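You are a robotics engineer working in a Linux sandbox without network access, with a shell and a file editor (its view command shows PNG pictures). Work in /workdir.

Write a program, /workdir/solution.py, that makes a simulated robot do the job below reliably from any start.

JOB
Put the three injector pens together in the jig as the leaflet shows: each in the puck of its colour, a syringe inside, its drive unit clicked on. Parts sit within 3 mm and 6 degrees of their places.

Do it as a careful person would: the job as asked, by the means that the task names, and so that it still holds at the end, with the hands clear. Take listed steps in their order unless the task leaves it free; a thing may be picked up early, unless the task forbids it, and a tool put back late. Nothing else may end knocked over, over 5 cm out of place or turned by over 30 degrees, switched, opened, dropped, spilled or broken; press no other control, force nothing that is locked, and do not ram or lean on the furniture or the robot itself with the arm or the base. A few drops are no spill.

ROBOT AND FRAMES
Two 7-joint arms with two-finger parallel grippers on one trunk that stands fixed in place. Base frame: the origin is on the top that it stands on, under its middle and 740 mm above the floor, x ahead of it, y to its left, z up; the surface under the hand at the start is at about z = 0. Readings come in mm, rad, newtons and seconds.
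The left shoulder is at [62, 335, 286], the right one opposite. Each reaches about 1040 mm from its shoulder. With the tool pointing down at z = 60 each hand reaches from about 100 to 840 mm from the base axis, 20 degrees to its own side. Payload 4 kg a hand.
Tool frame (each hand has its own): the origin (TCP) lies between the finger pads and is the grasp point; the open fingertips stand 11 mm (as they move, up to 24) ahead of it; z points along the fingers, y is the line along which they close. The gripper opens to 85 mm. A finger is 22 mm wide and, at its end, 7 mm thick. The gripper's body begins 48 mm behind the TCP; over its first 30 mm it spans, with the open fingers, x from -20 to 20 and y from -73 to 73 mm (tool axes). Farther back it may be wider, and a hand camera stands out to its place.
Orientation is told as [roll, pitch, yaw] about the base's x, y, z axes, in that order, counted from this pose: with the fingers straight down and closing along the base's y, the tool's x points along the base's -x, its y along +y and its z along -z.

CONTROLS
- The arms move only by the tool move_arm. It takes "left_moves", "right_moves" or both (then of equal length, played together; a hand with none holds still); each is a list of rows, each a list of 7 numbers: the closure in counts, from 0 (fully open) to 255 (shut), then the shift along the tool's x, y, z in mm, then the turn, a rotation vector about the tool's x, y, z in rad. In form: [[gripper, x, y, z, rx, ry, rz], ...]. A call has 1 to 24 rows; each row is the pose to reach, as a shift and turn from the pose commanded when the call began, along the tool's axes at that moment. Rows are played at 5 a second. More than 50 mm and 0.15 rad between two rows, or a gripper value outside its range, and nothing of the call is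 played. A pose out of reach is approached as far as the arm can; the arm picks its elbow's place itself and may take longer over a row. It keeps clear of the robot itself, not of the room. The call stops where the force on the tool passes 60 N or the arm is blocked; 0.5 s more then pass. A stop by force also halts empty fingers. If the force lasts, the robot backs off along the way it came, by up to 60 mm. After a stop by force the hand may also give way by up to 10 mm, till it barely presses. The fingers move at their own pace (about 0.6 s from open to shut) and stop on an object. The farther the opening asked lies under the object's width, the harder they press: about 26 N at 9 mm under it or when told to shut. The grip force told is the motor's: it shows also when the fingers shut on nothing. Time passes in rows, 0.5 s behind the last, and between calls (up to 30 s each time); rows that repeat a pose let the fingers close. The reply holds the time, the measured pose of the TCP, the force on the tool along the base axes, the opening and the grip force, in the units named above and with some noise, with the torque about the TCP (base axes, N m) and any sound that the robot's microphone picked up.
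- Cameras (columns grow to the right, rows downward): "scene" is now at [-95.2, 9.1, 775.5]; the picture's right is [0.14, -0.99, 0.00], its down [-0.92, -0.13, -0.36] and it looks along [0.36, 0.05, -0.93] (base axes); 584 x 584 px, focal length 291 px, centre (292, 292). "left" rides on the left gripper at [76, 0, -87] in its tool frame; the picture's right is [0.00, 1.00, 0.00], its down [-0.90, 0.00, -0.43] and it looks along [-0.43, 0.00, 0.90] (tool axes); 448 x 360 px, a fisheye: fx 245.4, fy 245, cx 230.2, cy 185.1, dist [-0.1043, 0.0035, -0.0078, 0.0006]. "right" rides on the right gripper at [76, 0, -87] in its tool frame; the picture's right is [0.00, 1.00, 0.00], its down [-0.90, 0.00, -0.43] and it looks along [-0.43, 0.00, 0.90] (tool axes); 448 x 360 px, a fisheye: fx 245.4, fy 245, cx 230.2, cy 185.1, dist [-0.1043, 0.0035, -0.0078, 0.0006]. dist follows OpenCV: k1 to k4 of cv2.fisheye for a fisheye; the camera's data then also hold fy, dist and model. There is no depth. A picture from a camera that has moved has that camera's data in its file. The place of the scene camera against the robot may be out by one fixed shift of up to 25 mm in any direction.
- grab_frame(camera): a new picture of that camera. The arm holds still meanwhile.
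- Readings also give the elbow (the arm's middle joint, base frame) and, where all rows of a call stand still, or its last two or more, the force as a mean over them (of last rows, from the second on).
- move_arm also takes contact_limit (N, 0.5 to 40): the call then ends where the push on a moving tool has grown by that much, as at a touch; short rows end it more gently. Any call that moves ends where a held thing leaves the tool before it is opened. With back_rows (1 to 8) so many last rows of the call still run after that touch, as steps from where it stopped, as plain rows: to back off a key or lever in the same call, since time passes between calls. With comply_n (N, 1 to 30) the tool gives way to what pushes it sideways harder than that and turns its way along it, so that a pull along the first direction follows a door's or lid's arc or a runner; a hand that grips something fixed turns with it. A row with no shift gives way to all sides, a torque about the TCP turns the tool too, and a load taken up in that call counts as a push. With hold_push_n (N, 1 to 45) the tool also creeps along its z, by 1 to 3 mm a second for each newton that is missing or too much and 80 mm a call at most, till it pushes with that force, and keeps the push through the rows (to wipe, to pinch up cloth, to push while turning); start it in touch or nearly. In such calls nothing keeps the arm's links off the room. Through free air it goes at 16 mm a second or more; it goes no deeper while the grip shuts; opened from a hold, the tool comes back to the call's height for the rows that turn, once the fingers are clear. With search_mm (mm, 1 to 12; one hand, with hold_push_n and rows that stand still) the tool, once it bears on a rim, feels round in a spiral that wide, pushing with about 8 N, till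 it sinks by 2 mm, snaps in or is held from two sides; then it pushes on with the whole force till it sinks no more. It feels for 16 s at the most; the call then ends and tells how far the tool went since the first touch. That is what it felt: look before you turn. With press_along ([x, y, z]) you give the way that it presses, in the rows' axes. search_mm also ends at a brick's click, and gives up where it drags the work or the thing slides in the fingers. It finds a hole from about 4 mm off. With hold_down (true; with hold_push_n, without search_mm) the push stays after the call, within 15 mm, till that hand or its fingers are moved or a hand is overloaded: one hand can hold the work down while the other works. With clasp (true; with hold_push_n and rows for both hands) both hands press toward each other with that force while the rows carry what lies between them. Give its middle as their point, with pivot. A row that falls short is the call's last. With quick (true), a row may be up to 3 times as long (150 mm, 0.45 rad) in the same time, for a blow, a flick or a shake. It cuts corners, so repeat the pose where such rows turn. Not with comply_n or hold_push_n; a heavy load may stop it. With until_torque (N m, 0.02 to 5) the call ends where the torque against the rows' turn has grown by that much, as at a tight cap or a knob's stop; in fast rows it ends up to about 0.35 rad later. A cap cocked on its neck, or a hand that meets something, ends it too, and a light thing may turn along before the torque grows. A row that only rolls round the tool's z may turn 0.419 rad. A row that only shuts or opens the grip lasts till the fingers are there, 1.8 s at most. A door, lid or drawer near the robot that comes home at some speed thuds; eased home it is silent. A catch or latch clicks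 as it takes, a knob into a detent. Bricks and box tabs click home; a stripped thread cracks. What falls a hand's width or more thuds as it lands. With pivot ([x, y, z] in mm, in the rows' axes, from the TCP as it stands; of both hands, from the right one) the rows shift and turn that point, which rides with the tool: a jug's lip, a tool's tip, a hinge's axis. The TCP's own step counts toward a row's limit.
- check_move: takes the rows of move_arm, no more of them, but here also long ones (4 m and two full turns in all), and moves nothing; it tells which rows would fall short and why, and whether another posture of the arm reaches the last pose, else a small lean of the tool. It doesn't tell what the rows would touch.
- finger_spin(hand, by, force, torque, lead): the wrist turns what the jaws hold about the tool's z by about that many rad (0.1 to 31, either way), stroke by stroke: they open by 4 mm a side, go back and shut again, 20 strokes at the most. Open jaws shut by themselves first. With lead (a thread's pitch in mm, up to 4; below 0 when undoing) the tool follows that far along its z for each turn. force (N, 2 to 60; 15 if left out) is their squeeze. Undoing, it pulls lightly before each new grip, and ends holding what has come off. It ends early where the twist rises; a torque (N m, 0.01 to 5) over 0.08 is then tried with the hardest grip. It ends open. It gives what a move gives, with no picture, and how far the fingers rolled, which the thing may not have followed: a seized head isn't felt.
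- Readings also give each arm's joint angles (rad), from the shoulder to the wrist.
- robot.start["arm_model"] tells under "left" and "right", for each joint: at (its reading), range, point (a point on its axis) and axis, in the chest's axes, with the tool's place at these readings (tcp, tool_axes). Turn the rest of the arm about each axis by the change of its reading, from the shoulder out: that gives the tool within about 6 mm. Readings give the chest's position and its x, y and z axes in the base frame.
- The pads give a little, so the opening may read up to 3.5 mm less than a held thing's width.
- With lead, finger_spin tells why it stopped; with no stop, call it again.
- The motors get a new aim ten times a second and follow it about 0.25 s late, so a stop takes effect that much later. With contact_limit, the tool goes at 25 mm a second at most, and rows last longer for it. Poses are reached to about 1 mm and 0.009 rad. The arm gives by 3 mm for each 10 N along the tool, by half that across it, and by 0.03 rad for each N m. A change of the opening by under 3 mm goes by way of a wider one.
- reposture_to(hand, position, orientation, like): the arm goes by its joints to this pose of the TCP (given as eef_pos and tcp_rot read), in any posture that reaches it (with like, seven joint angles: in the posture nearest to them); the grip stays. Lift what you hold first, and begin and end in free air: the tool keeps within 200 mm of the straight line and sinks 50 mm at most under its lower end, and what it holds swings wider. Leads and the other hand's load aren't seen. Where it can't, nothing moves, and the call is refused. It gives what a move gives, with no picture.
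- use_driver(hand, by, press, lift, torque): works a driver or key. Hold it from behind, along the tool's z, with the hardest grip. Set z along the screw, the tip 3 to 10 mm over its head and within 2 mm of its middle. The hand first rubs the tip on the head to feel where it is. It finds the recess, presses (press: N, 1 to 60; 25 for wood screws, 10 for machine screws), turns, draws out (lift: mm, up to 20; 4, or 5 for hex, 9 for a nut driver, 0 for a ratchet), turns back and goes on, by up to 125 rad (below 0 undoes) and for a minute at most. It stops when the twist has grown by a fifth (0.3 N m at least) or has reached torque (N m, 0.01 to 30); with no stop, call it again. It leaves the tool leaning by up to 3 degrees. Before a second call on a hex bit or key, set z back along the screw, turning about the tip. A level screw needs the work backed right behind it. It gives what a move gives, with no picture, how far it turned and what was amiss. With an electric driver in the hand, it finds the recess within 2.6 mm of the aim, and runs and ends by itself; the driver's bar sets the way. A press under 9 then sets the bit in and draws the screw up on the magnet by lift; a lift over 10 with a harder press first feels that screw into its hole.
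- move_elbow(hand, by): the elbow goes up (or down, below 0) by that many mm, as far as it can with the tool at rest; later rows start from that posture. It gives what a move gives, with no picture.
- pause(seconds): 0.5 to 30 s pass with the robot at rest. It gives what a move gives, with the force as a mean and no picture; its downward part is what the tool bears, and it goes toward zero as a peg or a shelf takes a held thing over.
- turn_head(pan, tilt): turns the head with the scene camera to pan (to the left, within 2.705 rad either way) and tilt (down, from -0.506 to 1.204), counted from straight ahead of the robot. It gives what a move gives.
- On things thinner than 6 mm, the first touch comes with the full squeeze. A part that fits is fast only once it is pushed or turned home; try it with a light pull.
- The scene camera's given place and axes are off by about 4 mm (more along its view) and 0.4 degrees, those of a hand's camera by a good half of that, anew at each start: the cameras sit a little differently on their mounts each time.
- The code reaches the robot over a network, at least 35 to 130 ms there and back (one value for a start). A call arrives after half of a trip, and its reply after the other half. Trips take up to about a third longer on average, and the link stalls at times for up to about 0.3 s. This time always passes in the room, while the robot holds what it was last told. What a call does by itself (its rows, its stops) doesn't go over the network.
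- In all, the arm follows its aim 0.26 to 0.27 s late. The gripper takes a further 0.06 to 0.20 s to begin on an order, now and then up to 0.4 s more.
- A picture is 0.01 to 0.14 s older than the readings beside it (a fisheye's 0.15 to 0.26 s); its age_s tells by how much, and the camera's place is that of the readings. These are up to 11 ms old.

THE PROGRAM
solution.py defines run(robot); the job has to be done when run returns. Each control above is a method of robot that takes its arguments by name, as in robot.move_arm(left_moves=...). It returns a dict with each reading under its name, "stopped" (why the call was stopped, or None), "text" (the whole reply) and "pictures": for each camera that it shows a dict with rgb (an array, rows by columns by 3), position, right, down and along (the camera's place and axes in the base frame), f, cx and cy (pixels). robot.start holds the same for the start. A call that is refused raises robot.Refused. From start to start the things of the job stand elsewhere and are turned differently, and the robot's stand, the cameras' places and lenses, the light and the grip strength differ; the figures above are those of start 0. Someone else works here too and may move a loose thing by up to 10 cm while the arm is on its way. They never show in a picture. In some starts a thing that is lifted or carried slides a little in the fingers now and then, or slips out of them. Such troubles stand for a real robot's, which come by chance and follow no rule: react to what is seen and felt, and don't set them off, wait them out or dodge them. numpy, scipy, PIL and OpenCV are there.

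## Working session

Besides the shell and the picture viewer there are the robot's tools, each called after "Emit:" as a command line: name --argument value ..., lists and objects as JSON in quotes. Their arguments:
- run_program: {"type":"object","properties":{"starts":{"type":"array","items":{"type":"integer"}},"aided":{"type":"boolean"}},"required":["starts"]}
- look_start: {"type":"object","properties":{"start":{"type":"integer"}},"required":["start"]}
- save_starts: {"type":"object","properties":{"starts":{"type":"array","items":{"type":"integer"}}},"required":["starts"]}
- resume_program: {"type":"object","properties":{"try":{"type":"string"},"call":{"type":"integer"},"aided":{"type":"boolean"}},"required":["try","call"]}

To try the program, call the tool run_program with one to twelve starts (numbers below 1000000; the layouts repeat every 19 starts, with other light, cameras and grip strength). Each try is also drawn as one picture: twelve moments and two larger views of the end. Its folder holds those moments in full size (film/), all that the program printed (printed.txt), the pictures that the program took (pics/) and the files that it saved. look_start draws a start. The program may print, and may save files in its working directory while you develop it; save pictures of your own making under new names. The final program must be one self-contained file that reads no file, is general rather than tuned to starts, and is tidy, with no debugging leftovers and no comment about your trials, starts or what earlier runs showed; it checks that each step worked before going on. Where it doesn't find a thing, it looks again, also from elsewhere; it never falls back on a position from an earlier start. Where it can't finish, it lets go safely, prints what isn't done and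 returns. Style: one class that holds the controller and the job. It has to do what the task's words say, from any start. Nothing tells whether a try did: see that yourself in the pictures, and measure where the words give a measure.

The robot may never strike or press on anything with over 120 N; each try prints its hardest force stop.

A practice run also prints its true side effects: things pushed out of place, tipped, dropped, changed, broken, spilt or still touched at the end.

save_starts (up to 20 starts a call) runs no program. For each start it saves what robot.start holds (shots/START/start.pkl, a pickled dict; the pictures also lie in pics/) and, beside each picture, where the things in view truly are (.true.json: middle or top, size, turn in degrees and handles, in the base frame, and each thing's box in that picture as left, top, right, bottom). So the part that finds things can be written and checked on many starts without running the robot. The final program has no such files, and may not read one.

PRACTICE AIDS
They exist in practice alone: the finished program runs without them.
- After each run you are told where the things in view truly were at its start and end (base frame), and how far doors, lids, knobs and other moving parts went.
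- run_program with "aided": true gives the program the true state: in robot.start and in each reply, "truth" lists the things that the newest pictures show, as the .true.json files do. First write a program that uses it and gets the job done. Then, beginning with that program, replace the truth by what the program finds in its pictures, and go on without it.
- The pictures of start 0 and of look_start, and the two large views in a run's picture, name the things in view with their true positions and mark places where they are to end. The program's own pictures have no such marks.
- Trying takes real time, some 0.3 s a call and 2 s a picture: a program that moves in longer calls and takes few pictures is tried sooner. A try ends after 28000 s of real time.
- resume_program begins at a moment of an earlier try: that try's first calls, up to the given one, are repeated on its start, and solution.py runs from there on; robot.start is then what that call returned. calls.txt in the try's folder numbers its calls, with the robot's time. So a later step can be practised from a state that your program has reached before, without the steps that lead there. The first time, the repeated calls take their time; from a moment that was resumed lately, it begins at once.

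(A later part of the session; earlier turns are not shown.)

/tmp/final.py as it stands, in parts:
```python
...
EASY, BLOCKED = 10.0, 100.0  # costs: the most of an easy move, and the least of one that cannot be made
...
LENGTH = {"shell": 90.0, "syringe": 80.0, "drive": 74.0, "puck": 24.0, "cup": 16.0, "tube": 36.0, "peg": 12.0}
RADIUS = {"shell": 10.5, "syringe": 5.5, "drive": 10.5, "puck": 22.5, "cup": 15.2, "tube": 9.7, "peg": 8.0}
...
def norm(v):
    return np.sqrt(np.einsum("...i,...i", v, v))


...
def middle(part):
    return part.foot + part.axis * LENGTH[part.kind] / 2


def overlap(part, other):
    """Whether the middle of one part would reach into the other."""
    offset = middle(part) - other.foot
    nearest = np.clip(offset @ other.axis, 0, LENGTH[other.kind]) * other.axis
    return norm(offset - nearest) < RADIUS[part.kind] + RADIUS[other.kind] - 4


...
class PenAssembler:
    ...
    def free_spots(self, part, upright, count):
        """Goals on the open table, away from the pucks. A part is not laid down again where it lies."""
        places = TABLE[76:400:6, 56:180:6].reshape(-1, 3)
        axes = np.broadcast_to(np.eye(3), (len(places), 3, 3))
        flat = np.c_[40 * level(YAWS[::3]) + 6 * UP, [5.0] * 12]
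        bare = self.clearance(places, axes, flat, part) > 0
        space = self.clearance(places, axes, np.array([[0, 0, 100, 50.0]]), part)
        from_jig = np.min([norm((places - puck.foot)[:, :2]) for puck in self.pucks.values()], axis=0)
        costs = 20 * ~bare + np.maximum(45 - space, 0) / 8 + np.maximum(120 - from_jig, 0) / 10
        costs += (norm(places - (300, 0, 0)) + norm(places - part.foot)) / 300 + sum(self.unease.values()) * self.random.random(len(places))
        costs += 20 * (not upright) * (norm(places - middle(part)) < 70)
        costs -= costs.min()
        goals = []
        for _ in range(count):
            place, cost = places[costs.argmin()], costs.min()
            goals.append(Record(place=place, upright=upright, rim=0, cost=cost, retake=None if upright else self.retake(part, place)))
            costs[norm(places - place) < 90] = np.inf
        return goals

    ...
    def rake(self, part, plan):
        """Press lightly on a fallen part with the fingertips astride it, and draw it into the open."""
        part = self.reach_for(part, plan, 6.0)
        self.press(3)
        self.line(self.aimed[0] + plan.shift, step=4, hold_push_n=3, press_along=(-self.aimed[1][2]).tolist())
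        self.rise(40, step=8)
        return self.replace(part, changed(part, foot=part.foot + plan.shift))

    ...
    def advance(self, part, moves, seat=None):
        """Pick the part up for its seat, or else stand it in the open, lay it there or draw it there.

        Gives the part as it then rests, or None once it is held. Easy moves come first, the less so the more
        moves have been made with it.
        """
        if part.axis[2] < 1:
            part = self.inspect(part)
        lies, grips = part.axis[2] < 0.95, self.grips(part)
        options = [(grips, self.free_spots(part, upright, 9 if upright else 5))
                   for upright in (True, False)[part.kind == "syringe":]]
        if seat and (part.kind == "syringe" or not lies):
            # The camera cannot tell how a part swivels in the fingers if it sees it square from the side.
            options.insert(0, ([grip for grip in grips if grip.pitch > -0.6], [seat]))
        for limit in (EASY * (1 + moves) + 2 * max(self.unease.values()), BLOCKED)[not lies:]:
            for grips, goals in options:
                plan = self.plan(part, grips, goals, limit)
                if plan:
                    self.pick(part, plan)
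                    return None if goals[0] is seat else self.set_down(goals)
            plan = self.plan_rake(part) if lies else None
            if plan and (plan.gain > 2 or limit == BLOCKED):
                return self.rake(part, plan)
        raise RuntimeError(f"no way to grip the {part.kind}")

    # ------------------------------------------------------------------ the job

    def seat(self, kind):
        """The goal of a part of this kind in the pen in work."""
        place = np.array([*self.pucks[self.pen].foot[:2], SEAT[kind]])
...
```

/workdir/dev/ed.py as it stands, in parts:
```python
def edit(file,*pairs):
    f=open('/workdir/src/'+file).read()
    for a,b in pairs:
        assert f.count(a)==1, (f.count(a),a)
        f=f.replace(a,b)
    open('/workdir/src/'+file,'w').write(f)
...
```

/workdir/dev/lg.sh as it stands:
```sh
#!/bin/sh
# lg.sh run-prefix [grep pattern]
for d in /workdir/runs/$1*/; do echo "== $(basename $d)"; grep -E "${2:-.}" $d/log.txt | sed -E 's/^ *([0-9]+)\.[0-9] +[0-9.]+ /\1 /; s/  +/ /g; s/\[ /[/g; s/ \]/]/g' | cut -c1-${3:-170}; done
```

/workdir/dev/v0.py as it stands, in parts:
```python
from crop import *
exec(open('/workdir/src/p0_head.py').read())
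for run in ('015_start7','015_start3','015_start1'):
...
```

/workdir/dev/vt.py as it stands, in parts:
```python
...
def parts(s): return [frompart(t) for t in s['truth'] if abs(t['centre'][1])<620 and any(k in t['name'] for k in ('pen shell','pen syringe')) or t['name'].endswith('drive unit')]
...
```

View /tmp/a.png

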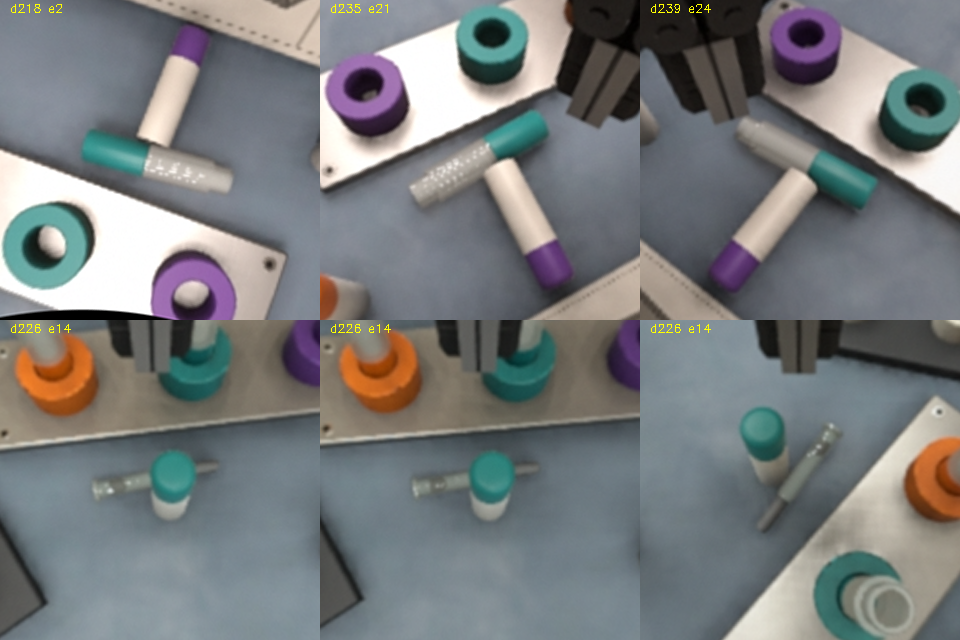

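```bash
cd /workdir; python - <<'E'
import sys; sys.path.insert(0,'dev')
from ed import *
edit('p0_head.py',('''    offset = middle(part) - other.foot
    nearest = np.clip(offset @ other.axis, 0, LENGTH[other.kind]) * other.axis
    return norm(offset - nearest) < RADIUS[part.kind] + RADIUS[other.kind] - 4
''','''    offset = middle(part) - middle(other)
    beside = norm(np.cross(offset, other.axis)) - RADIUS[other.kind]
    beyond = abs(offset @ other.axis) - LENGTH[other.kind] / 2
    return max(beside, beyond) < RADIUS[part.kind] - 4


def spacing(part, other):
    """The least distance between the axes of two parts, seen from above."""
    a, b = (thing.foot + np.outer(np.linspace(0, LENGTH[thing.kind], 9), thing.axis) for thing in (part, other))
    return norm((a[:, None] - b)[..., :2]).min()
'''))
edit('p3_plan.py',('''        """Goals on the open table, away from the pucks. A part is not laid down again where it lies."""''',
'''        """Goals on the open table, away from the pucks and fallen parts. A part is not laid down again where it lies."""'''),
('''        costs -= costs.min()
''','''        costs += sum(8 * (norm(places - middle(other)) < 110) for other in self.loose if other is not part and other.axis[2] < 1)
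        costs -= costs.min()
'''))
edit('p6_job.py',('''        Gives the part as it then rests, or None once it is held. Easy moves come first, the less so the more
        moves have been made with it.
''','''        Gives the part as it then rests, or None once it is held. Easy moves come first, the less so the more
        moves have been made with it. If it is hemmed in, a neighbour is moved away instead.
'''),
('''                return self.rake(part, plan)
        raise''','''                return self.rake(part, plan)
            neighbours = [other for other in self.loose if other is not part and spacing(part, other) < 45
                          and (limit == BLOCKED or other.axis[2] == 1 and other.kind != "syringe")]
            if seat and neighbours:
                self.advance(min(neighbours, key=lambda other: spacing(part, other)), moves)
                return part
        raise'''))
E
dev/mk.sh "('shell','syringe','drive')" 3; awk 'length>130' /tmp/final.py | wc -l; awk '{ if (length>m) m=length } END {print m}' /tmp/final.py; dev/lg.sh 030_start184 . 200 | sed -n '/^1213/,/^1364/p' | cut -c1-200 | head -30
```

```text
1558 /tmp/final.py
7
140
1213 r inspect #149 <sy [280.5 289.5 7.8] ax(0.86 0.50 -0.01)> <sy [281. 290.9 6.] ax(0.87 0.49 0.03) s0.30> err[0. 0.9 -0.] tilt 88/88
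1213 r PICK <sy [281. 290.9 6.] ax(0.87 0.49 0.03) s0.30> left gap 25 cost 4.5 pitch 42 contact [7.4 0. 21.] s 50 lean 46
1234 r posture [-0.2 0.3 0.7 1.6 -0.2 1.3 -0.7] [380. -590. 295.]
1239 l measure #150 <sy [281.2 291. 6.] ax(0.87 0.49 0.03) s0.25> d [0.3 -0. -0.] err[0.2 1. -0.] tilt 88/88
1243 l measure #151 <sy [281. 291. 6.] ax(0.87 0.49 0.03) s0.23> d [-0.2 -0.1 -0.] err[-0. 1. -0.] tilt 88/88
1262 l held #153 <sy [268.2 13.1 185.] ax(0.07 0.05 1.00) s0.26> dfoot [3.4 0.2 2.8] daxis [-3.6 0.5 -3.] err[-0.8 0.1 0.] tilt 5/1 gap 10.9 
1266 l held #155 <sy [255.3 4.9 184.] ax(0.01 -0.01 1.00) s0.37> dfoot [-0.2 0.6 0.2] daxis [-0. -0.6 -0.] err[-1.7 -0.1 0.] tilt 1/4 gap 10.9 
1266 l measure #155 <osh [220. -14.3 55.] s0.30> d [-0.7 0.5 0.] err[0. 0.7 0.] tilt 0/0
1288 l feed orange -> False foot [221.6 -14.6 105.]
1288 l put_syringe_in orange -> False foot [221.6 -14.6 105.]
1293 l held #157 <sy [255.6 4.2 187.6] ax(0.01 0.00 1.00) s0.36> dfoot [2. -0.4 -1.] daxis [-0.2 -0.3 -0.2] err[-1.4 -1.8 1.6] tilt 1/6 gap 10.9 
1293 l measure #157 <osh [220.1 -14.6 55.] s0.32> d [-0.7 0.2 0.] err[0.1 0.4 0.] tilt 0/0
1316 l feed orange -> True foot [221.8 -13.8 84.9]
1316 l held #158 <sy [221.7 -13.3 134.6] ax(-0.06 -0.04 1.00) s0.29> dfoot [3.3 -0.7 -9.7] daxis [3.2 1.3 2.6] err[-2.3 -2.3 10.6] tilt 4/12 gap 10.9 
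1336 l feed orange -> False foot [220.4 -14.8 83.4]
1336 l put_syringe_in orange -> False foot [220.4 -14.8 83.4]
1342 l held #160 <sy [258.9 8.4 175.2] ax(-0.19 -0.14 0.97) s0.38> dfoot [-15.7 0.3 -2.1] daxis [9.8 0.2 9.4] err[0.9 0.4 -7.8] tilt 14/13 gap 10.4 
1347 l held #162 <sy [269.3 -42.9 185.3] ax(-0.00 0.01 1.00) s0.44> dfoot [0.3 -0.2 -0.3] daxis [-0. 0.3 -0.1] err[-0.7 0.1 -7.7] tilt 0/1 gap 10.4 
1347 l measure #162 <osh [221.8 -13.1 55.] s0.33> d [1. 1.7 0.] err[1.8 1.9 0.] tilt 0/0
1353 l feed orange -> True foot [221.5 -12.8 84.7]
1353 l held #163 <sy [221.8 -12.8 126.] ax(0.00 0.01 1.00) s0.40> dfoot [1.1 -0.4 -0.7] daxis [-0.4 0.4 -0.5] err[-0.2 0.2 -6.] tilt 1/1 gap 10.4 
1356 l feed orange -> True foot [223. -13.4 61.5]
1356 l put_syringe_in orange -> True foot [223. -13.4 61.5]
1364 l measure #164 <osh [220.4 -14.6 55.] s0.34> d [-0.4 0.3 0.] err[0.4 0.4 0.] tilt 0/0
```

Emit:
run_program --starts '[175,182,190,193,197,199,181,183,187,188,189]' --aided true

```text
start 175: the program ran to its end; ended at 5054 s after 2091 calls; force stops 0; side effects: none; picture: runs/031_start175/film.png
truly, at the start (base frame, mm): orange pen shell middle [260.0, 183.0, 57.0], turned 117.0 degrees; filled pen syringe middle [290.0, 277.0, 52.0], turned 117.0 degrees; teal pen shell middle [198.0, 151.0, 57.0], turned 117.0 degrees; filled pen syringe middle [228.0, 245.0, 52.0], turned 117.0 degrees; purple pen shell middle [322.0, 215.0, 57.0], turned 117.0 degrees; filled pen syringe middle [166.0, 213.0, 52.0], turned 117.0 degrees; orange drive unit middle [308.0, -49.0, 47.0], turned -44.0 degrees; teal drive unit middle [239.0, 26.0, 37.0], turned 97.0 degrees; purple drive unit middle [271.0, -239.0, 49.0], turned -125.0 degrees;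 leaflet middle [485.0, 138.0, 133.0], turned -90.0 degrees; drive unit board middle [238.0, -254.0, 12.0], turned -119.0 degrees; shell board middle [244.0, 214.0, 24.0], turned -63.0 degrees
truly, at the end (base frame, mm): orange pen shell middle [320.0, 85.0, 55.0], turned 77.0 degrees; filled pen syringe middle [290.0, 278.0, 52.0], turned 118.0 degrees; teal pen shell middle [320.0, 0.0, 55.0], turned 88.0 degrees; filled pen syringe middle [366.0, 56.0, 6.0], turned -4.0 degrees; purple pen shell middle [320.0, -85.0, 55.0], turned -62.0 degrees; orange drive unit middle [320.0, 85.0, 125.0], turned 88.0 degrees; teal drive unit middle [416.0, -161.0, 37.0], turned 136.0 degrees; purple drive unit middle [271.0, -239.0, 49.0], turned -125.0 degrees; test vial middle [355.0, 803.0, 39.0], turned 90.0 degrees; spacer sleeve middle [310.0, -795.0, 35.0], turned 90.0 degrees; test vial middle [420.0, 803.0, 39.0], turned 90.0 degrees; spacer sleeve middle [255.0, -795.0, 35.0], turned 90.0 degrees; spacer sleeve middle [310.0, -855.0, 35.0], turned 90.0 degrees; test vial middle [420.0, 865.0, 39.0], turned 90.0 degrees; spacer sleeve middle [255.0, -855.0, 35.0], turned 90.0 degrees; spacer board middle [200.0, -825.0, 16.0], turned -90.0 degrees
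Mishap: dropped on purpose
Mishap: stopped in row 1 (left hand): the held thing left the tool; the commanded pose is now the measured one
Mishap: dropped on purpose
Mishap: the syringe is not seen in its place
Mishap: no way to grip the syringe
Mishap: no way to grip the syringe
Mishap: no way to grip the syringe
Mishap: no way to grip the syringe
Mishap: no way to grip the syringe
Mishap: no way to grip the syringe
Mishap: no way to grip the syringe
Mishap: no way to grip the syringe
Mishap: no way to grip the syringe
Mishap: no way to grip the syringe
Mishap: no way to grip the syringe
Mishap: no way to grip the syringe
Mishap: no way to grip the syringe
Mishap: no way to grip the syringe
Mishap: no way to grip the syringe
Mishap: no way to grip the syringe
Mishap: no way to grip the syringe
Mishap: no way to grip the syringe
Mishap: no way to grip the syringe
Mishap: no way to grip the syringe
Mishap: no way to grip the syringe
Mishap: no way to grip the syringe
Not fitted: teal syringe, purple syringe, teal drive, purple drive

start 182: the program ran to its end; ended at 857 s after 446 calls; force stops 0; side effects: none; picture: runs/031_start182/film.png
truly, at the start (base frame, mm): orange pen shell middle [255.0, 221.0, 57.0], turned 105.0 degrees; filled pen syringe middle [303.0, 307.0, 52.0], turned 105.0 degrees; teal pen shell middle [187.0, 203.0, 57.0], turned 105.0 degrees; filled pen syringe middle [236.0, 289.0, 52.0], turned 105.0 degrees; purple pen shell middle [322.0, 240.0, 57.0], turned 105.0 degrees; filled pen syringe middle [168.0, 270.0, 52.0], turned 105.0 degrees; orange drive unit middle [222.0, -11.0, 47.0], turned 100.0 degrees; teal drive unit middle [270.0, -348.0, 37.0], turned 10.0 degrees; purple drive unit middle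 [297.0, -80.0, 37.0], turned 162.0 degrees; leaflet middle [473.0, -78.0, 133.0], turned -89.0 degrees; shell board middle [245.0, 255.0, 24.0], turned -75.0 degrees; drive unit board middle [250.0, -280.0, 12.0], turned -90.0 degrees
truly, at the end (base frame, mm): orange pen shell middle [220.0, 35.0, 55.0], turned 85.0 degrees; teal pen shell middle [220.0, -49.0, 55.0], turned -170.0 degrees; purple pen shell middle [220.0, -135.0, 55.0], turned -173.0 degrees; orange drive unit middle [220.0, 35.0, 125.0], turned 150.0 degrees; teal drive unit middle [220.0, -49.0, 125.0], turned 98.0 degrees; purple drive unit middle [220.0, -135.0, 125.0], turned 161.0 degrees; test vial middle [320.0, 753.0, 39.0], turned 90.0 degrees; test vial middle [190.0, 753.0, 39.0], turned 90.0 degrees; test vial middle [255.0, 815.0, 39.0], turned 90.0 degrees; test vial middle [190.0, 815.0, 39.0], turned 90.0 degrees; spacer sleeve middle [210.0, -845.0, 35.0], turned 90.0 degrees; spacer sleeve middle [155.0, -845.0, 35.0], turned 90.0 degrees; spacer sleeve middle [210.0, -905.0, 35.0], turned 90.0 degrees; drive unit board middle [250.0, -280.0, 12.0], turned -90.0 degrees
Mishap: dropped on purpose
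Mishap: dropped on purpose
Mishap: dropped on purpose
All three pens are assembled.

start 190: the program ran to its end; ended at 1145 s after 551 calls; force stops 0; side effects: none; picture: runs/031_start190/film.png
truly, at the start (base frame, mm): orange pen shell middle [286.0, 232.0, 57.0], turned 111.0 degrees; filled pen syringe middle [326.0, 322.0, 52.0], turned 111.0 degrees; teal pen shell middle [221.0, 206.0, 57.0], turned 111.0 degrees; filled pen syringe middle [261.0, 297.0, 52.0], turned 111.0 degrees; purple pen shell middle [352.0, 257.0, 57.0], turned 111.0 degrees; filled pen syringe middle [196.0, 271.0, 52.0], turned 111.0 degrees; orange drive unit middle [151.0, -21.0, 37.0], turned 106.0 degrees; teal drive unit middle [251.0, -147.0, 37.0], turned 139.0 degrees; purple drive unit middle [302.0, -98.0, 47.0], turned 151.0 degrees; leaflet middle [530.0, -5.0, 133.0], turned -92.0 degrees; shell board middle [274.0, 264.0, 24.0], turned -69.0 degrees; drive unit board middle [300.0, -230.0, 12.0], turned -90.0 degrees
truly, at the end (base frame, mm): orange pen shell middle [270.0, 85.0, 55.0], turned 71.0 degrees; teal pen shell middle [270.0, 0.0, 55.0], turned 31.0 degrees; purple pen shell middle [270.0, -85.0, 55.0], turned 48.0 degrees; orange drive unit middle [270.0, 85.0, 125.0], turned 126.0 degrees; teal drive unit middle [270.0, 0.0, 125.0], turned 149.0 degrees; purple drive unit middle [270.0, -85.0, 125.0], turned 169.0 degrees; test vial middle [370.0, 803.0, 39.0], turned 90.0 degrees; test vial middle [305.0, 803.0, 39.0], turned 90.0 degrees; spacer sleeve middle [260.0, -795.0, 35.0], turned 90.0 degrees; test vial middle [240.0, 803.0, 39.0], turned 90.0 degrees; spacer sleeve middle [205.0, -795.0, 35.0], turned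 90.0 degrees; spacer sleeve middle [260.0, -855.0, 35.0], turned 90.0 degrees; test vial middle [240.0, 865.0, 39.0], turned 90.0 degrees; spacer sleeve middle [205.0, -855.0, 35.0], turned 90.0 degrees; spacer board middle [150.0, -825.0, 16.0], turned -90.0 degrees; shell board middle [274.0, 264.0, 24.0], turned -68.0 degrees
Mishap: dropped on purpose
Mishap: dropped on purpose
Mishap: dropped on purpose
All three pens are assembled.

start 193: the program ran to its end; ended at 1466 s after 669 calls; force stops 0; side effects: none; picture: runs/031_start193/film.png
truly, at the start (base frame, mm): orange pen shell middle [299.0, 253.0, 57.0], turned 81.0 degrees; filled pen syringe middle [379.0, 311.0, 52.0], turned 81.0 degrees; teal pen shell middle [230.0, 263.0, 57.0], turned 81.0 degrees; filled pen syringe middle [310.0, 322.0, 52.0], turned 81.0 degrees; purple pen shell middle [369.0, 242.0, 57.0], turned 81.0 degrees; filled pen syringe middle [241.0, 332.0, 52.0], turned 81.0 degrees; orange drive unit middle [417.0, -321.0, 10.0], turned -160.0 degrees; teal drive unit middle [337.0, 55.0, 47.0], turned 22.0 degrees; purple drive unit middle [242.0, 84.0, 37.0], turned -74.0 degrees; leaflet middle [580.0, -36.0, 133.0], turned -90.0 degrees; shell board middle [305.0, 287.0, 24.0], turned -99.0 degrees; drive unit board middle [309.0, -237.0, 12.0], turned -93.0 degrees
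truly, at the end (base frame, mm): orange pen shell middle [320.0, 85.0, 55.0], turned 71.0 degrees; filled pen syringe middle [320.0, -85.0, 62.0], turned 40.0 degrees; teal pen shell middle [320.0, 0.0, 55.0], turned -142.0 degrees; purple pen shell middle [320.0, -85.0, 55.0], turned 12.0 degrees; orange drive unit middle [320.0, 85.0, 125.0], turned 151.0 degrees; teal drive unit middle [320.0, 0.0, 125.0], turned 2.0 degrees; purple drive unit middle [320.0, -85.0, 125.0], turned 131.0 degrees; test vial middle [355.0, 803.0, 39.0], turned 90.0 degrees; spacer sleeve middle [310.0, -795.0, 35.0], turned 90.0 degrees; test vial middle [420.0, 803.0, 39.0], turned 90.0 degrees; test vial middle [290.0, 803.0, 39.0], turned 90.0 degrees; spacer sleeve middle [255.0, -795.0, 35.0], turned 90.0 degrees; spacer sleeve middle [310.0, -855.0, 35.0], turned 90.0 degrees; test vial middle [355.0, 865.0, 39.0], turned 90.0 degrees; test vial middle [420.0, 865.0, 39.0], turned 90.0 degrees; spacer sleeve middle [255.0, -855.0, 35.0], turned 90.0 degrees
Mishap: dropped on purpose
Mishap: dropped on purpose
Mishap: dropped on purpose
All three pens are assembled.

start 197: the program ran to its end; ended at 1232 s after 584 calls; force stops 0; side effects: none; picture: runs/031_start197/film.png
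truly, at the start (base frame, mm): orange pen shell middle [284.0, 234.0, 57.0], turned 112.0 degrees; filled pen syringe middle [322.0, 326.0, 52.0], turned 112.0 degrees; teal pen shell middle [219.0, 208.0, 57.0], turned 112.0 degrees; filled pen syringe middle [257.0, 299.0, 52.0], turned 112.0 degrees; purple pen shell middle [348.0, 261.0, 57.0], turned 112.0 degrees; filled pen syringe middle [192.0, 272.0, 52.0], turned 112.0 degrees; orange drive unit middle [426.0, -234.0, 49.0], turned 175.0 degrees; teal drive unit middle [497.0, 150.0, 37.0], turned 24.0 degrees; purple drive unit middle [317.0, -115.0, 16.0], turned -152.0 degrees; drive unit board middle [376.0, -196.0, 12.0], turned -96.0 degrees; leaflet middle [626.0, 64.0, 133.0], turned -90.0 degrees; shell board middle [270.0, 267.0, 24.0], turned -68.0 degrees
truly, at the end (base frame, mm): orange pen shell middle [370.0, 136.0, 55.0], turned 92.0 degrees; filled pen syringe middle [370.0, -34.0, 62.0], turned 46.0 degrees; teal pen shell middle [370.0, 50.0, 55.0], turned 173.0 degrees; filled pen syringe middle [370.0, 49.0, 62.0], turned 30.0 degrees; purple pen shell middle [370.0, -35.0, 55.0], turned 102.0 degrees; orange drive unit middle [370.0, 136.0, 125.0], turned 11.0 degrees; teal drive unit middle [370.0, 50.0, 125.0], turned 23.0 degrees; purple drive unit middle [370.0, -35.0, 125.0], turned -174.0 degrees; spacer sleeve middle [360.0, -745.0, 35.0], turned 90.0 degrees; spacer sleeve middle [305.0, -745.0, 35.0], turned 90.0 degrees; spacer sleeve middle [360.0, -805.0, 35.0], turned 90.0 degrees; spacer sleeve middle [305.0, -805.0, 35.0], turned 90.0 degrees; spacer board middle [250.0, -775.0, 16.0], turned -90.0 degrees; shell board middle [270.0, 266.0, 24.0], turned -67.0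 degrees
Mishap: dropped on purpose
Mishap: dropped on purpose
Mishap: dropped on purpose
All three pens are assembled.

start 199: the program ran to its end; ended at 1542 s after 715 calls; force stops 0; side effects: none; picture: runs/031_start199/film.png
truly, at the start (base frame, mm): orange pen shell middle [329.0, 244.0, 57.0], turned 120.0 degrees; filled pen syringe middle [356.0, 339.0, 52.0], turned 120.0 degrees; teal pen shell middle [269.0, 209.0, 57.0], turned 120.0 degrees; filled pen syringe middle [295.0, 304.0, 52.0], turned 120.0 degrees; purple pen shell middle [390.0, 278.0, 57.0], turned 120.0 degrees; filled pen syringe middle [234.0, 270.0, 52.0], turned 120.0 degrees; orange drive unit middle [397.0, -91.0, 10.0], turned -89.0 degrees; teal drive unit middle [251.0, -61.0, 37.0], turned 157.0 degrees; purple drive unit middle [248.0, -309.0, 37.0], turned -31.0 degrees; leaflet middle [577.0, 72.0, 133.0], turned -87.0 degrees; drive unit board middle [350.0, -230.0, 12.0], turned -90.0 degrees; shell board middle [312.0, 274.0, 24.0], turned -60.0 degrees
truly, at the end (base frame, mm): orange pen shell middle [320.0, 85.0, 55.0], turned -160.0 degrees; filled pen syringe middle [321.0, -84.0, 62.0], turned -151.0 degrees; teal pen shell middle [320.0, 0.0, 55.0], turned 92.0 degrees; purple pen shell middle [321.0, -85.0, 55.0], turned 60.0 degrees; orange drive unit middle [320.0, 85.0, 125.0], turned -133.0 degrees; teal drive unit middle [320.0, 0.0, 125.0], turned -47.0 degrees; purple drive unit middle [321.0, -85.0, 125.0], turned 9.0 degrees; test vial middle [355.0, 803.0, 39.0], turned 90.0 degrees; test vial middle [420.0, 803.0, 39.0], turned 90.0 degrees; spacer sleeve middle [310.0, -795.0, 35.0], turned 90.0 degrees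; test vial middle [290.0, 803.0, 39.0], turned 90.0 degrees; spacer sleeve middle [255.0, -795.0, 35.0], turned 90.0 degrees; spacer sleeve middle [310.0, -855.0, 35.0], turned 90.0 degrees; test vial middle [355.0, 865.0, 39.0], turned 90.0 degrees; test vial middle [420.0, 865.0, 39.0], turned 90.0 degrees; spacer sleeve middle [255.0, -855.0, 35.0], turned 90.0 degrees
Mishap: dropped on purpose
Mishap: stopped in row 10 (right hand): the held thing left the tool; the commanded pose is now the measured one
Mishap: dropped on purpose
Mishap: dropped on purpose
All three pens are assembled.

start 181: the program ran to its end; ended at 1268 s after 592 calls; force stops 0; side effects: none; picture: runs/031_start181/film.png
truly, at the start (base frame, mm): orange pen shell middle [289.0, 153.0, 57.0], turned 115.0 degrees; filled pen syringe middle [323.0, 247.0, 52.0], turned 115.0 degrees; teal pen shell middle [226.0, 123.0, 57.0], turned 115.0 degrees; filled pen syringe middle [259.0, 217.0, 52.0], turned 115.0 degrees; purple pen shell middle [353.0, 183.0, 57.0], turned 115.0 degrees; filled pen syringe middle [196.0, 187.0, 52.0], turned 115.0 degrees; orange drive unit middle [181.0, -233.0, 37.0], turned 40.0 degrees; teal drive unit middle [401.0, -254.0, 37.0], turned 172.0 degrees; purple drive unit middle [236.0, -219.0, 37.0], turned -168.0 degrees; drive unit board middle [350.0, -330.0, 12.0], turned -90.0 degrees; leaflet middle [560.0, -14.0, 133.0], turned -94.0 degrees; shell board middle [274.0, 185.0, 24.0], turned -65.0 degrees
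truly, at the end (base frame, mm): orange pen shell middle [320.0, -15.0, 55.0], turned 82.0 degrees; teal pen shell middle [320.0, -100.0, 55.0], turned 105.0 degrees; purple pen shell middle [320.0, -185.0, 55.0], turned 152.0 degrees; orange drive unit middle [320.0, -15.0, 125.0], turned 80.0 degrees; teal drive unit middle [320.0, -100.0, 125.0], turned 172.0 degrees; purple drive unit middle [320.0, -185.0, 125.0], turned -147.0 degrees; test vial middle [420.0, 703.0, 39.0], turned 90.0 degrees; drive unit board middle [350.0, -330.0, 12.0], turned -90.0 degrees; spacer sleeve middle [310.0, -895.0, 35.0], turned 90.0 degrees; spacer sleeve middle [255.0, -895.0, 35.0], turned 90.0 degrees
Mishap: dropped on purpose
Mishap: dropped on purpose
Mishap: dropped on purpose
All three pens are assembled.

start 183: the program ran to its end; ended at 2116 s after 950 calls; force stops 0; side effects: none; picture: runs/031_start183/film.png
truly, at the start (base frame, mm): orange pen shell middle [250.0, 211.0, 57.0], turned 105.0 degrees; filled pen syringe middle [300.0, 297.0, 52.0], turned 105.0 degrees; teal pen shell middle [183.0, 193.0, 57.0], turned 105.0 degrees; filled pen syringe middle [233.0, 279.0, 52.0], turned 105.0 degrees; purple pen shell middle [318.0, 229.0, 57.0], turned 105.0 degrees; filled pen syringe middle [165.0, 261.0, 52.0], turned 105.0 degrees; orange drive unit middle [185.0, -144.0, 37.0], turned 77.0 degrees; teal drive unit middle [340.0, 27.0, 47.0], turned 71.0 degrees; purple drive unit middle [190.0, -253.0, 37.0], turned 84.0 degrees; leaflet middle [562.0, 85.0, 133.0], turned -86.0 degrees; drive unit board middle [350.0, -230.0, 12.0], turned -90.0 degrees; shell board middle [242.0, 245.0, 24.0], turned -75.0 degrees
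truly, at the end (base frame, mm): orange pen shell middle [320.0, 85.0, 55.0], turned 92.0 degrees; teal pen shell middle [320.0, 0.0, 55.0], turned 61.0 degrees; purple pen shell middle [320.0, -85.0, 55.0], turned 74.0 degrees; orange drive unit middle [320.0, 85.0, 125.0], turned 127.0 degrees; teal drive unit middle [320.0, 0.0, 125.0], turned 54.0 degrees; purple drive unit middle [320.0, -85.0, 125.0], turned 126.0 degrees; test vial middle [355.0, 803.0, 39.0], turned 90.0 degrees; spacer sleeve middle [310.0, -795.0, 35.0], turned 90.0 degrees; test vial middle [420.0, 803.0, 39.0], turned 90.0 degrees; test vial middle [290.0, 803.0, 39.0], turned 90.0 degrees; spacer sleeve middle [255.0, -795.0, 35.0], turned 90.0 degrees; spacer sleeve middle [310.0, -855.0, 35.0], turned 90.0 degrees; test vial middle [355.0, 865.0, 39.0], turned 90.0 degrees; test vial middle [420.0, 865.0, 39.0], turned 90.0 degrees; test vial middle [290.0, 865.0, 39.0], turned 90.0 degrees; spacer sleeve middle [255.0, -855.0, 35.0], turned 90.0 degrees
Mishap: dropped on purpose
Mishap: no shell is seen
Mishap: dropped on purpose
Mishap: the fingers did not close on the syringe
Mishap: dropped on purpose
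Mishap: stopped in row 14 (right hand): the held thing left the tool; the commanded pose is now the measured one
Mishap: stopped in row 5 (left hand): the held thing left the tool; the commanded pose is now the measured one
All three pens are assembled.

start 187: the program ran to its end; ended at 2177 s after 978 calls; force stops 0; side effects: none; picture: runs/031_start187/film.png
truly, at the start (base frame, mm): orange pen shell middle [280.0, 99.0, 57.0], turned 117.0 degrees; filled pen syringe middle [310.0, 193.0, 52.0], turned 117.0 degrees; teal pen shell middle [218.0, 66.0, 57.0], turned 117.0 degrees; filled pen syringe middle [248.0, 161.0, 52.0], turned 117.0 degrees; purple pen shell middle [342.0, 131.0, 57.0], turned 117.0 degrees; filled pen syringe middle [185.0, 129.0, 52.0], turned 117.0 degrees; orange drive unit middle [355.0, -150.0, 37.0], turned 71.0 degrees; teal drive unit middle [168.0, -447.0, 37.0], turned 53.0 degrees; purple drive unit middle [283.0, -110.0, 47.0], turned 108.0 degrees; leaflet middle [524.0, -133.0, 133.0], turned -89.0 degrees; shell board middle [264.0, 130.0, 24.0], turned -63.0 degrees; drive unit board middle [300.0, -380.0, 12.0], turned -90.0 degrees
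truly, at the end (base frame, mm): orange pen shell middle [270.0, -65.0, 55.0], turned 7.0 degrees; teal pen shell middle [270.0, -150.0, 55.0], turned 80.0 degrees; purple pen shell middle [270.0, -234.0, 55.0], turned 80.0 degrees; orange drive unit middle [270.0, -65.0, 125.0], turned -87.0 degrees; teal drive unit middle [270.0, -150.0, 125.0], turned 171.0 degrees; purple drive unit middle [270.0, -234.0, 125.0], turned -161.0 degrees; test vial middle [370.0, 653.0, 39.0], turned 90.0 degrees; test vial middle [305.0, 653.0, 39.0], turned 90.0 degrees; test vial middle [370.0, 715.0, 39.0], turned 90.0 degrees; test vial middle [305.0, 715.0, 39.0], turned 90.0 degrees; test vial middle [240.0, 653.0, 39.0], turned 90.0 degrees; test vial middle [240.0, 715.0, 39.0], turned 90.0 degrees; drive unit board middle [300.0, -380.0, 12.0], turned -90.0 degrees
Mishap: dropped on purpose
Mishap: dropped on purpose
Mishap: the fingers did not close on the syringe
Mishap: the fingers did not close on the syringe
Mishap: the fingers did not close on the syringe
Mishap: the fingers did not close on the syringe
Mishap: dropped on purpose
All three pens are assembled.

start 188: the program ran to its end; ended at 967 s after 474 calls; force stops 0; side effects: none; picture: runs/031_start188/film.png
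truly, at the start (base frame, mm): orange pen shell middle [284.0, 251.0, 57.0], turned 76.0 degrees; filled pen syringe middle [369.0, 301.0, 52.0], turned 76.0 degrees; teal pen shell middle [217.0, 268.0, 57.0], turned 76.0 degrees; filled pen syringe middle [302.0, 319.0, 52.0], turned 76.0 degrees; purple pen shell middle [352.0, 233.0, 57.0], turned 76.0 degrees; filled pen syringe middle [234.0, 336.0, 52.0], turned 76.0 degrees; orange drive unit middle [371.0, -161.0, 37.0], turned 16.0 degrees; teal drive unit middle [417.0, 81.0, 37.0], turned 132.0 degrees; purple drive unit middle [322.0, -313.0, 37.0], turned -41.0 degrees; leaflet middle [578.0, -75.0, 133.0], turned -88.0 degrees; drive unit board middle [350.0, -230.0, 12.0], turned -90.0 degrees; shell board middle [293.0, 285.0, 24.0], turned -104.0 degrees
truly, at the end (base frame, mm): orange pen shell middle [320.0, 85.0, 55.0], turned 33.0 degrees; teal pen shell middle [320.0, 0.0, 55.0], turned -124.0 degrees; purple pen shell middle [320.0, -85.0, 55.0], turned 80.0 degrees; orange drive unit middle [320.0, 85.0, 125.0], turned 36.0 degrees; teal drive unit middle [320.0, 0.0, 125.0], turned 112.0 degrees; purple drive unit middle [320.0, -85.0, 125.0], turned -8.0 degrees; test vial middle [355.0, 803.0, 39.0], turned 90.0 degrees; spacer sleeve middle [310.0, -795.0, 35.0], turned 90.0 degrees; test vial middle [420.0, 803.0, 39.0], turned 90.0 degrees; test vial middle [290.0, 803.0, 39.0], turned 90.0 degrees; spacer sleeve middle [255.0, -795.0, 35.0], turned 90.0 degrees; spacer sleeve middle [310.0, -855.0, 35.0], turned 90.0 degrees; test vial middle [420.0, 865.0, 39.0], turned 90.0 degrees; spacer sleeve middle [255.0, -855.0, 35.0], turned 90.0 degrees; spacer board middle [200.0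, -825.0, 16.0], turned -90.0 degrees; shell board middle [293.0, 285.0, 24.0], turned -104.0 degrees
Mishap: dropped on purpose
Mishap: dropped on purpose
Mishap: dropped on purpose
All three pens are assembled.

start 189: the program ran to its end; ended at 1286 s after 615 calls; force stops 0; side effects: none; picture: runs/031_start189/film.png
truly, at the start (base frame, mm): orange pen shell middle [248.0, 185.0, 57.0], turned 90.0 degrees; filled pen syringe middle [317.0, 255.0, 52.0], turned 90.0 degrees; teal pen shell middle [178.0, 184.0, 57.0], turned 90.0 degrees; filled pen syringe middle [247.0, 255.0, 52.0], turned 90.0 degrees; purple pen shell middle [318.0, 185.0, 57.0], turned 90.0 degrees; filled pen syringe middle [177.0, 254.0, 52.0], turned 90.0 degrees; orange drive unit middle [246.0, -93.0, 47.0], turned 30.0 degrees; teal drive unit middle [242.0, -9.0, 47.0], turned -73.0 degrees; purple drive unit middle [378.0, -136.0, 37.0], turned 142.0 degrees; leaflet middle [525.0, 10.0, 133.0], turned -89.0 degrees; drive unit board middle [300.0, -280.0, 12.0], turned -90.0 degrees; shell board middle [247.0, 220.0, 24.0], turned -90.0 degrees
truly, at the end (base frame, mm): orange pen shell middle [270.0, 35.0, 55.0], turned 66.0 degrees; teal pen shell middle [270.0, -50.0, 55.0], turned 79.0 degrees; purple pen shell middle [270.0, -135.0, 55.0], turned 51.0 degrees; filled pen syringe middle [270.0, 35.0, 62.0], turned 66.0 degrees; orange drive unit middle [270.0, 35.0, 125.0], turned 39.0 degrees; teal drive unit middle [270.0, -50.0, 125.0], turned -32.0 degrees; purple drive unit middle [270.0, -135.0, 125.0], turned 162.0 degrees; test vial middle [240.0, 815.0, 39.0], turned 90.0 degrees; spacer sleeve middle [260.0, -845.0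, 35.0], turned 90.0 degrees; spacer sleeve middle [205.0, -845.0, 35.0], turned 90.0 degrees; spacer sleeve middle [260.0, -905.0, 35.0], turned 90.0 degrees; drive unit board middle [300.0, -280.0, 12.0], turned -90.0 degrees; spacer sleeve middle [205.0, -905.0, 35.0], turned 90.0 degrees
Mishap: dropped on purpose
Mishap: dropped on purpose
Mishap: dropped on purpose
All three pens are assembled.
```

```bash
cd /workdir; dev/lg.sh 031_start175 'MISHAP|DROP|PICK|RAKE|set_down|inspect|left the tool|thud|feed|put_syr|neck|confirm' 170 | sed -n '20,62p'; dev/lg.sh 031_start187 'MISHAP|DROP|PICK <sy|RAKE|inspect.*<sy|>> stop' 170 | head -40;  dev/lg.sh 031_start183 'MISHAP|DROP|PICK <sy|RAKE|inspect.*<sy|>> stop|find_parts' 170 | head -24
```

```text
708 r PICK <psh [381.4 -165. 10.5] ax(0.59 0.81 0.00) s0.35> left gap 35 cost 6.1 pitch -70 contact [-4.4 0. 16.5] s 36 lean 20
774 l set_down purple -> <psh [445.8 -234.8 10.5] ax(-0.50 0.87 -0.00)>
803 r inspect #97 <psh [445.8 -234.8 10.5] ax(-0.50 0.87 -0.00)> <psh [447.1 -236.1 10.5] ax(-0.49 0.87 0.00) s0.34> err[1.1 -0.1 0.5] tilt 90/91
803 r PICK <psh [447.1 -236.1 10.5] ax(-0.49 0.87 0.00) s0.34> right gap 35 cost 7.5 pitch 52 contact [5.1 0. 16.8] s 50 lean 38
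855 r set_down purple -> <psh [250. 396.6 45.] s0.34>
855 r PICK <psh [250. 396.6 45.] s0.34> left gap 41 cost 3.7 pitch -15 contact [0. 0. 5.] s 60 lean 15
899 l confirm purple -> <psh [320.3 -84. 55.] s0.50>
899 l PICK <sy [165.8 213.3 52.] s0.41> left gap 35 cost 1.6 pitch -30 contact [0. 0. 7.] s 79 lean 30
921 l feed orange -> True foot [318.4 87. 84.9]
925 l feed orange -> True foot [318.2 86.5 43.5]
925 l put_syringe_in orange -> True foot [318.2 86.5 43.5]
931 l neck open False
931 l confirm orange -> <sy [320.3 85.6 62.]>
931 l PICK <sy [227.8 245.8 52.] s0.45> right gap 35 cost 1.1 pitch 0 contact [0. 0. 7.] s 79 lean 0
958 r DROP <sy [320.5 13.9 206.6] ax(0.00 -0.00 1.00) s0.45>
959 r >> heard: thud
959 r MISHAP fit ('syringe',) teal RuntimeError('dropped on purpose') ['fit', 'line_up', 'view_of_rim', 'travel', 'travel', 'play']
1005 r neck open True
1005 r neck open True
1049 r neck open True
1083 r inspect #131 <sy [253.9 18.9 6.] ax(-0.46 -0.89 0.03) s0.31> <sy [253.7 18.9 6.] ax(-0.48 -0.88 0.03) s0.31> err[0.7 1.9 -0.] tilt 88/88
1083 r PICK <tdr [238.8 26.7 37.] s0.35> right gap 41 cost 1.2 pitch 0 contact [0. 0. 5.] s 60 lean 0
1119 r set_down teal -> <tdr [416.4 -160.9 37.] s0.39>
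1143 r inspect #139 <sy [253.7 18.9 6.] ax(-0.48 -0.88 0.03) s0.31> <sy [252.1 19.5 6.] ax(-0.49 -0.87 0.03) s0.33> err[0.1 1.5 -0.] tilt 88/88
1143 r PICK <sy [252.1 19.5 6.] ax(-0.49 -0.87 0.03) s0.33> left gap 25 cost 11.8 pitch 52 contact [7.8 0. 20.5] s 62 lean 36
1203 l feed teal -> True foot [322.1 2. 84.4]
1209 l feed teal -> True foot [320.3 2.4 53.5]
1209 l put_syringe_in teal -> True foot [320.3 2.4 53.5]
1215 l neck open True
1215 l confirm teal -> None
1215 l MISHAP fit ('syringe',) teal RuntimeError('the syringe is not seen in its place') ['fit']
1311 r neck open True
1353 r neck open True
1389 r inspect #173 <sy [364.9 55.7 6.] ax(0.03 1.00 0.03) s0.38> <sy [365. 55.5 6.] ax(-0.00 1.00 0.03) s0.37> err[-1. -0.5 -0.] tilt 88/88
1389 r MISHAP fit ('syringe',) teal RuntimeError('no way to grip the syringe') ['fit', 'fetch', 'advance']
1504 l neck open True
1538 l neck open True
1570 l inspect #199 <sy [366. 56.1 6.] ax(0.03 1.00 0.03) s0.43> <sy [365.8 56.1 6.] ax(0.03 1.00 0.03) s0.44> err[-0.2 0.1 -0.] tilt 88/88
1570 l MISHAP fit ('syringe',) teal RuntimeError('no way to grip the syringe') ['fit', 'fetch', 'advance']
1688 r neck open True
1722 r neck open True
1752 r inspect #225 <sy [365.2 55.8 6.] ax(-0.00 1.00 0.03) s0.39> <sy [365.1 55.5 6.] ax(-0.00 1.00 0.03) s0.39> err[-0.9 -0.5 -0.] tilt 88/88
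1752 r MISHAP fit ('syringe',) teal RuntimeError('no way to grip the syringe') ['fit', 'fetch', 'advance']
== 031_start187
191 l DROP <osh [279.9 86.7 164.] ax(-0.00 -0.00 1.00) s0.38>
193 l MISHAP fit ('shell',) orange RuntimeError('dropped on purpose') ['fit', 'line_up', 'view_of_rim', 'travel', 'travel', 'play']
543 r >> stopped in row 9 (right hand): it sank and bears again, or is held from two sides
595 r PICK <sy [184.8 127.7 52.] s0.46> right gap 35 cost 0.1 pitch 0 contact [0. 0. 7.] s 79 lean 0
610 r DROP <sy [240.2 36.5 181.3] ax(-0.00 0.00 1.00) s0.46>
612 r MISHAP fit ('syringe',) orange RuntimeError('dropped on purpose') ['fit', 'line_up', 'view_of_rim', 'travel', 'travel', 'play']
727 r inspect #98 <sy [336.4 -51.2 16.9] ax(0.82 -0.56 0.09) s0.30> <sy [336.1 -50.9 16.5] ax(0.83 -0.56 0.09) s0.29> err[-0.9 0.1 5.5] tilt 85/95
727 r PICK <sy [336.1 -50.9 16.5] ax(0.83 -0.56 0.09) s0.29> left gap 25 cost 2.7 pitch 70 contact [5.9 0. 20.9] s 50 lean 15
765 l MISHAP fit ('syringe',) orange RuntimeError('the fingers did not close on the syringe') ['fit', 'fetch', 'advance', 'pick']
930 r inspect #126 <sy [333.3 -55.4 15.] ax(0.80 -0.59 0.07) s0.29> <sy [334.1 -55.3 17.6] ax(0.80 -0.59 0.10) s0.31> err[0.1 -0.3 6.6] tilt 84/96
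930 r PICK <sy [334.1 -55.3 17.6] ax(0.80 -0.59 0.10) s0.31> right gap 25 cost 4.1 pitch 70 contact [5.9 0. 20.9] s 50 lean 14
957 r MISHAP fit ('syringe',) orange RuntimeError('the fingers did not close on the syringe') ['fit', 'fetch', 'advance', 'pick']
1131 l inspect #154 <sy [333.4 -55.9 16.8] ax(0.79 -0.60 0.11) s0.34> <sy [333.9 -55.8 15.4] ax(0.81 -0.58 0.09) s0.34> err[-0.1 -0.8 4.4] tilt 85/96
1131 l PICK <sy [333.9 -55.8 15.4] ax(0.81 -0.58 0.09) s0.34> left gap 25 cost 3.6 pitch 70 contact [5.9 0. 20.9] s 50 lean 15
1154 l MISHAP fit ('syringe',) orange RuntimeError('the fingers did not close on the syringe') ['fit', 'fetch', 'advance', 'pick']
1317 r inspect #182 <sy [329.6 -60.7 16.1] ax(0.78 -0.62 0.07) s0.31> <sy [329.4 -60.9 15.6] ax(0.78 -0.62 0.07) s0.34> err[-0.6 -0.9 4.6] tilt 86/96
1317 r PICK <sy [329.4 -60.9 15.6] ax(0.78 -0.62 0.07) s0.34> right gap 25 cost 5.3 pitch 70 contact [5.9 0. 20.9] s 50 lean 16
1341 r MISHAP fit ('syringe',) orange RuntimeError('the fingers did not close on the syringe') ['fit', 'fetch', 'advance', 'pick']
1510 l inspect #210 <sy [329.2 -61.2 15.7] ax(0.75 -0.65 0.08) s0.35> <sy [329.8 -60.7 14.3] ax(0.77 -0.64 0.02) s0.36> err[-0.2 -0.7 3.3] tilt 89/96
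1510 l PICK <sy [329.8 -60.7 14.3] ax(0.77 -0.64 0.02) s0.36> left gap 25 cost 5.7 pitch 70 contact [5.9 0. 20.9] s 50 lean 19
1577 l inspect #217 <sy [340.5 335.1 6.4] ax(0.63 -0.78 -0.03)> <sy [340. 335.2 6.] ax(0.63 -0.77 0.03) s0.33> err[-1. 0.2 -0.] tilt 88/88
1577 l PICK <sy [340. 335.2 6.] ax(0.63 -0.77 0.03) s0.33> left gap 25 cost 5.6 pitch 42 contact [7.4 0. 21.] s 50 lean 46
1626 l PICK <sy [246.9 160. 52.] s0.47> left gap 35 cost 0.9 pitch -15 contact [0. 0. 7.] s 79 lean 15
1661 l PICK <sy [308.9 191.8 52.] s0.45> left gap 35 cost 0.8 pitch -15 contact [0. 0. 7.] s 79 lean 15
1711 l DROP <odr [288.8 -88.7 192.] ax(-0.01 0.00 1.00) s0.42>
1712 l MISHAP fit ('drive',) orange RuntimeError('dropped on purpose') ['fit', 'line_up', 'view_of_rim', 'travel', 'travel', 'play']
== 031_start183
125 l find_parts 0 9
211 r DROP <osh [250. 208.9 162.8] ax(-0.00 -0.00 1.00) s0.41>
212 r MISHAP fit ('shell',) orange RuntimeError('dropped on purpose') ['fit', 'line_up', 'view_of_rim', 'travel', 'travel', 'play']
258 r find_parts 0 9 <osh [257.5 200.2 74.8] ax(0.01 -0.02 1.00) s0.35>
258 r find_parts 0 9 <osh [257.4 200.2 74.8] ax(0.00 -0.02 1.00) s0.36>
296 r find_parts 0 8 <osh [257. 200. 74.8] ax(0.01 0.01 1.00) s0.39>
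366 r MISHAP fit ('shell',) teal RuntimeError('no shell is seen') ['fit', 'fetch']
414 r find_parts 1 8
414 r find_parts 1 8
483 r PICK <sy [165.3 260.3 52.] s0.37> right gap 35 cost 0.9 pitch -15 contact [0. 0. 7.] s 79 lean 15
518 r PICK <sy [232.8 277.9 52.] s0.34> right gap 35 cost 0.2 pitch 0 contact [0. 0. 7.] s 79 lean 0
551 r PICK <sy [300.7 295.3 52.] s0.38> right gap 35 cost 1.0 pitch -15 contact [0. 0. 7.] s 79 lean 15
567 r DROP <sy [305.3 283.9 159.5] ax(0.00 0.00 1.00) s0.38>
568 r MISHAP fit ('syringe',) purple RuntimeError('dropped on purpose') ['fit', 'line_up', 'view_of_rim', 'travel', 'travel', 'play']
620 r find_parts 5 3
683 l find_parts 5 4 <sy [404.5 327.3 6.] ax(0.97 -0.25 0.03) s0.28>
727 l find_parts 5 4 <sy [404.5 326.7 6.] ax(0.97 -0.23 0.03) s0.30>
755 l inspect #107 <sy [404.5 326.7 6.] ax(0.97 -0.23 0.03) s0.30> <sy [404.4 326.9 6.] ax(0.97 -0.22 0.03) s0.30> err[-0.6 -1.1 -0.] tilt 88/88
755 l RAKE <sy [404.4 326.9 6.] ax(0.97 -0.22 0.03) s0.30> left [0. 90. 0.] gap 7 cost 1.9 pitch 90 contact [0. 0. 28.6] s 52 lean 10
811 l inspect #112 <sy [404.4 417. 6.] ax(0.97 -0.22 0.03) s0.33> <sy [405. 341. 9.7] ax(0.96 -0.08 0.25) s0.31> err[-0. -0. 3.7] tilt 75/88
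811 l PICK <sy [405. 341. 9.7] ax(0.96 -0.08 0.25) s0.31> left gap 25 cost 3.8 pitch 42 contact [7.4 0. 21.] s 50 lean 37
831 l MISHAP fit ('syringe',) purple RuntimeError('the fingers did not close on the syringe') ['fit', 'fetch', 'advance', 'pick']
933 r find_parts 5 4 <sy [401.4 329. 6.] ax(0.96 -0.28 0.03) s0.27>
```

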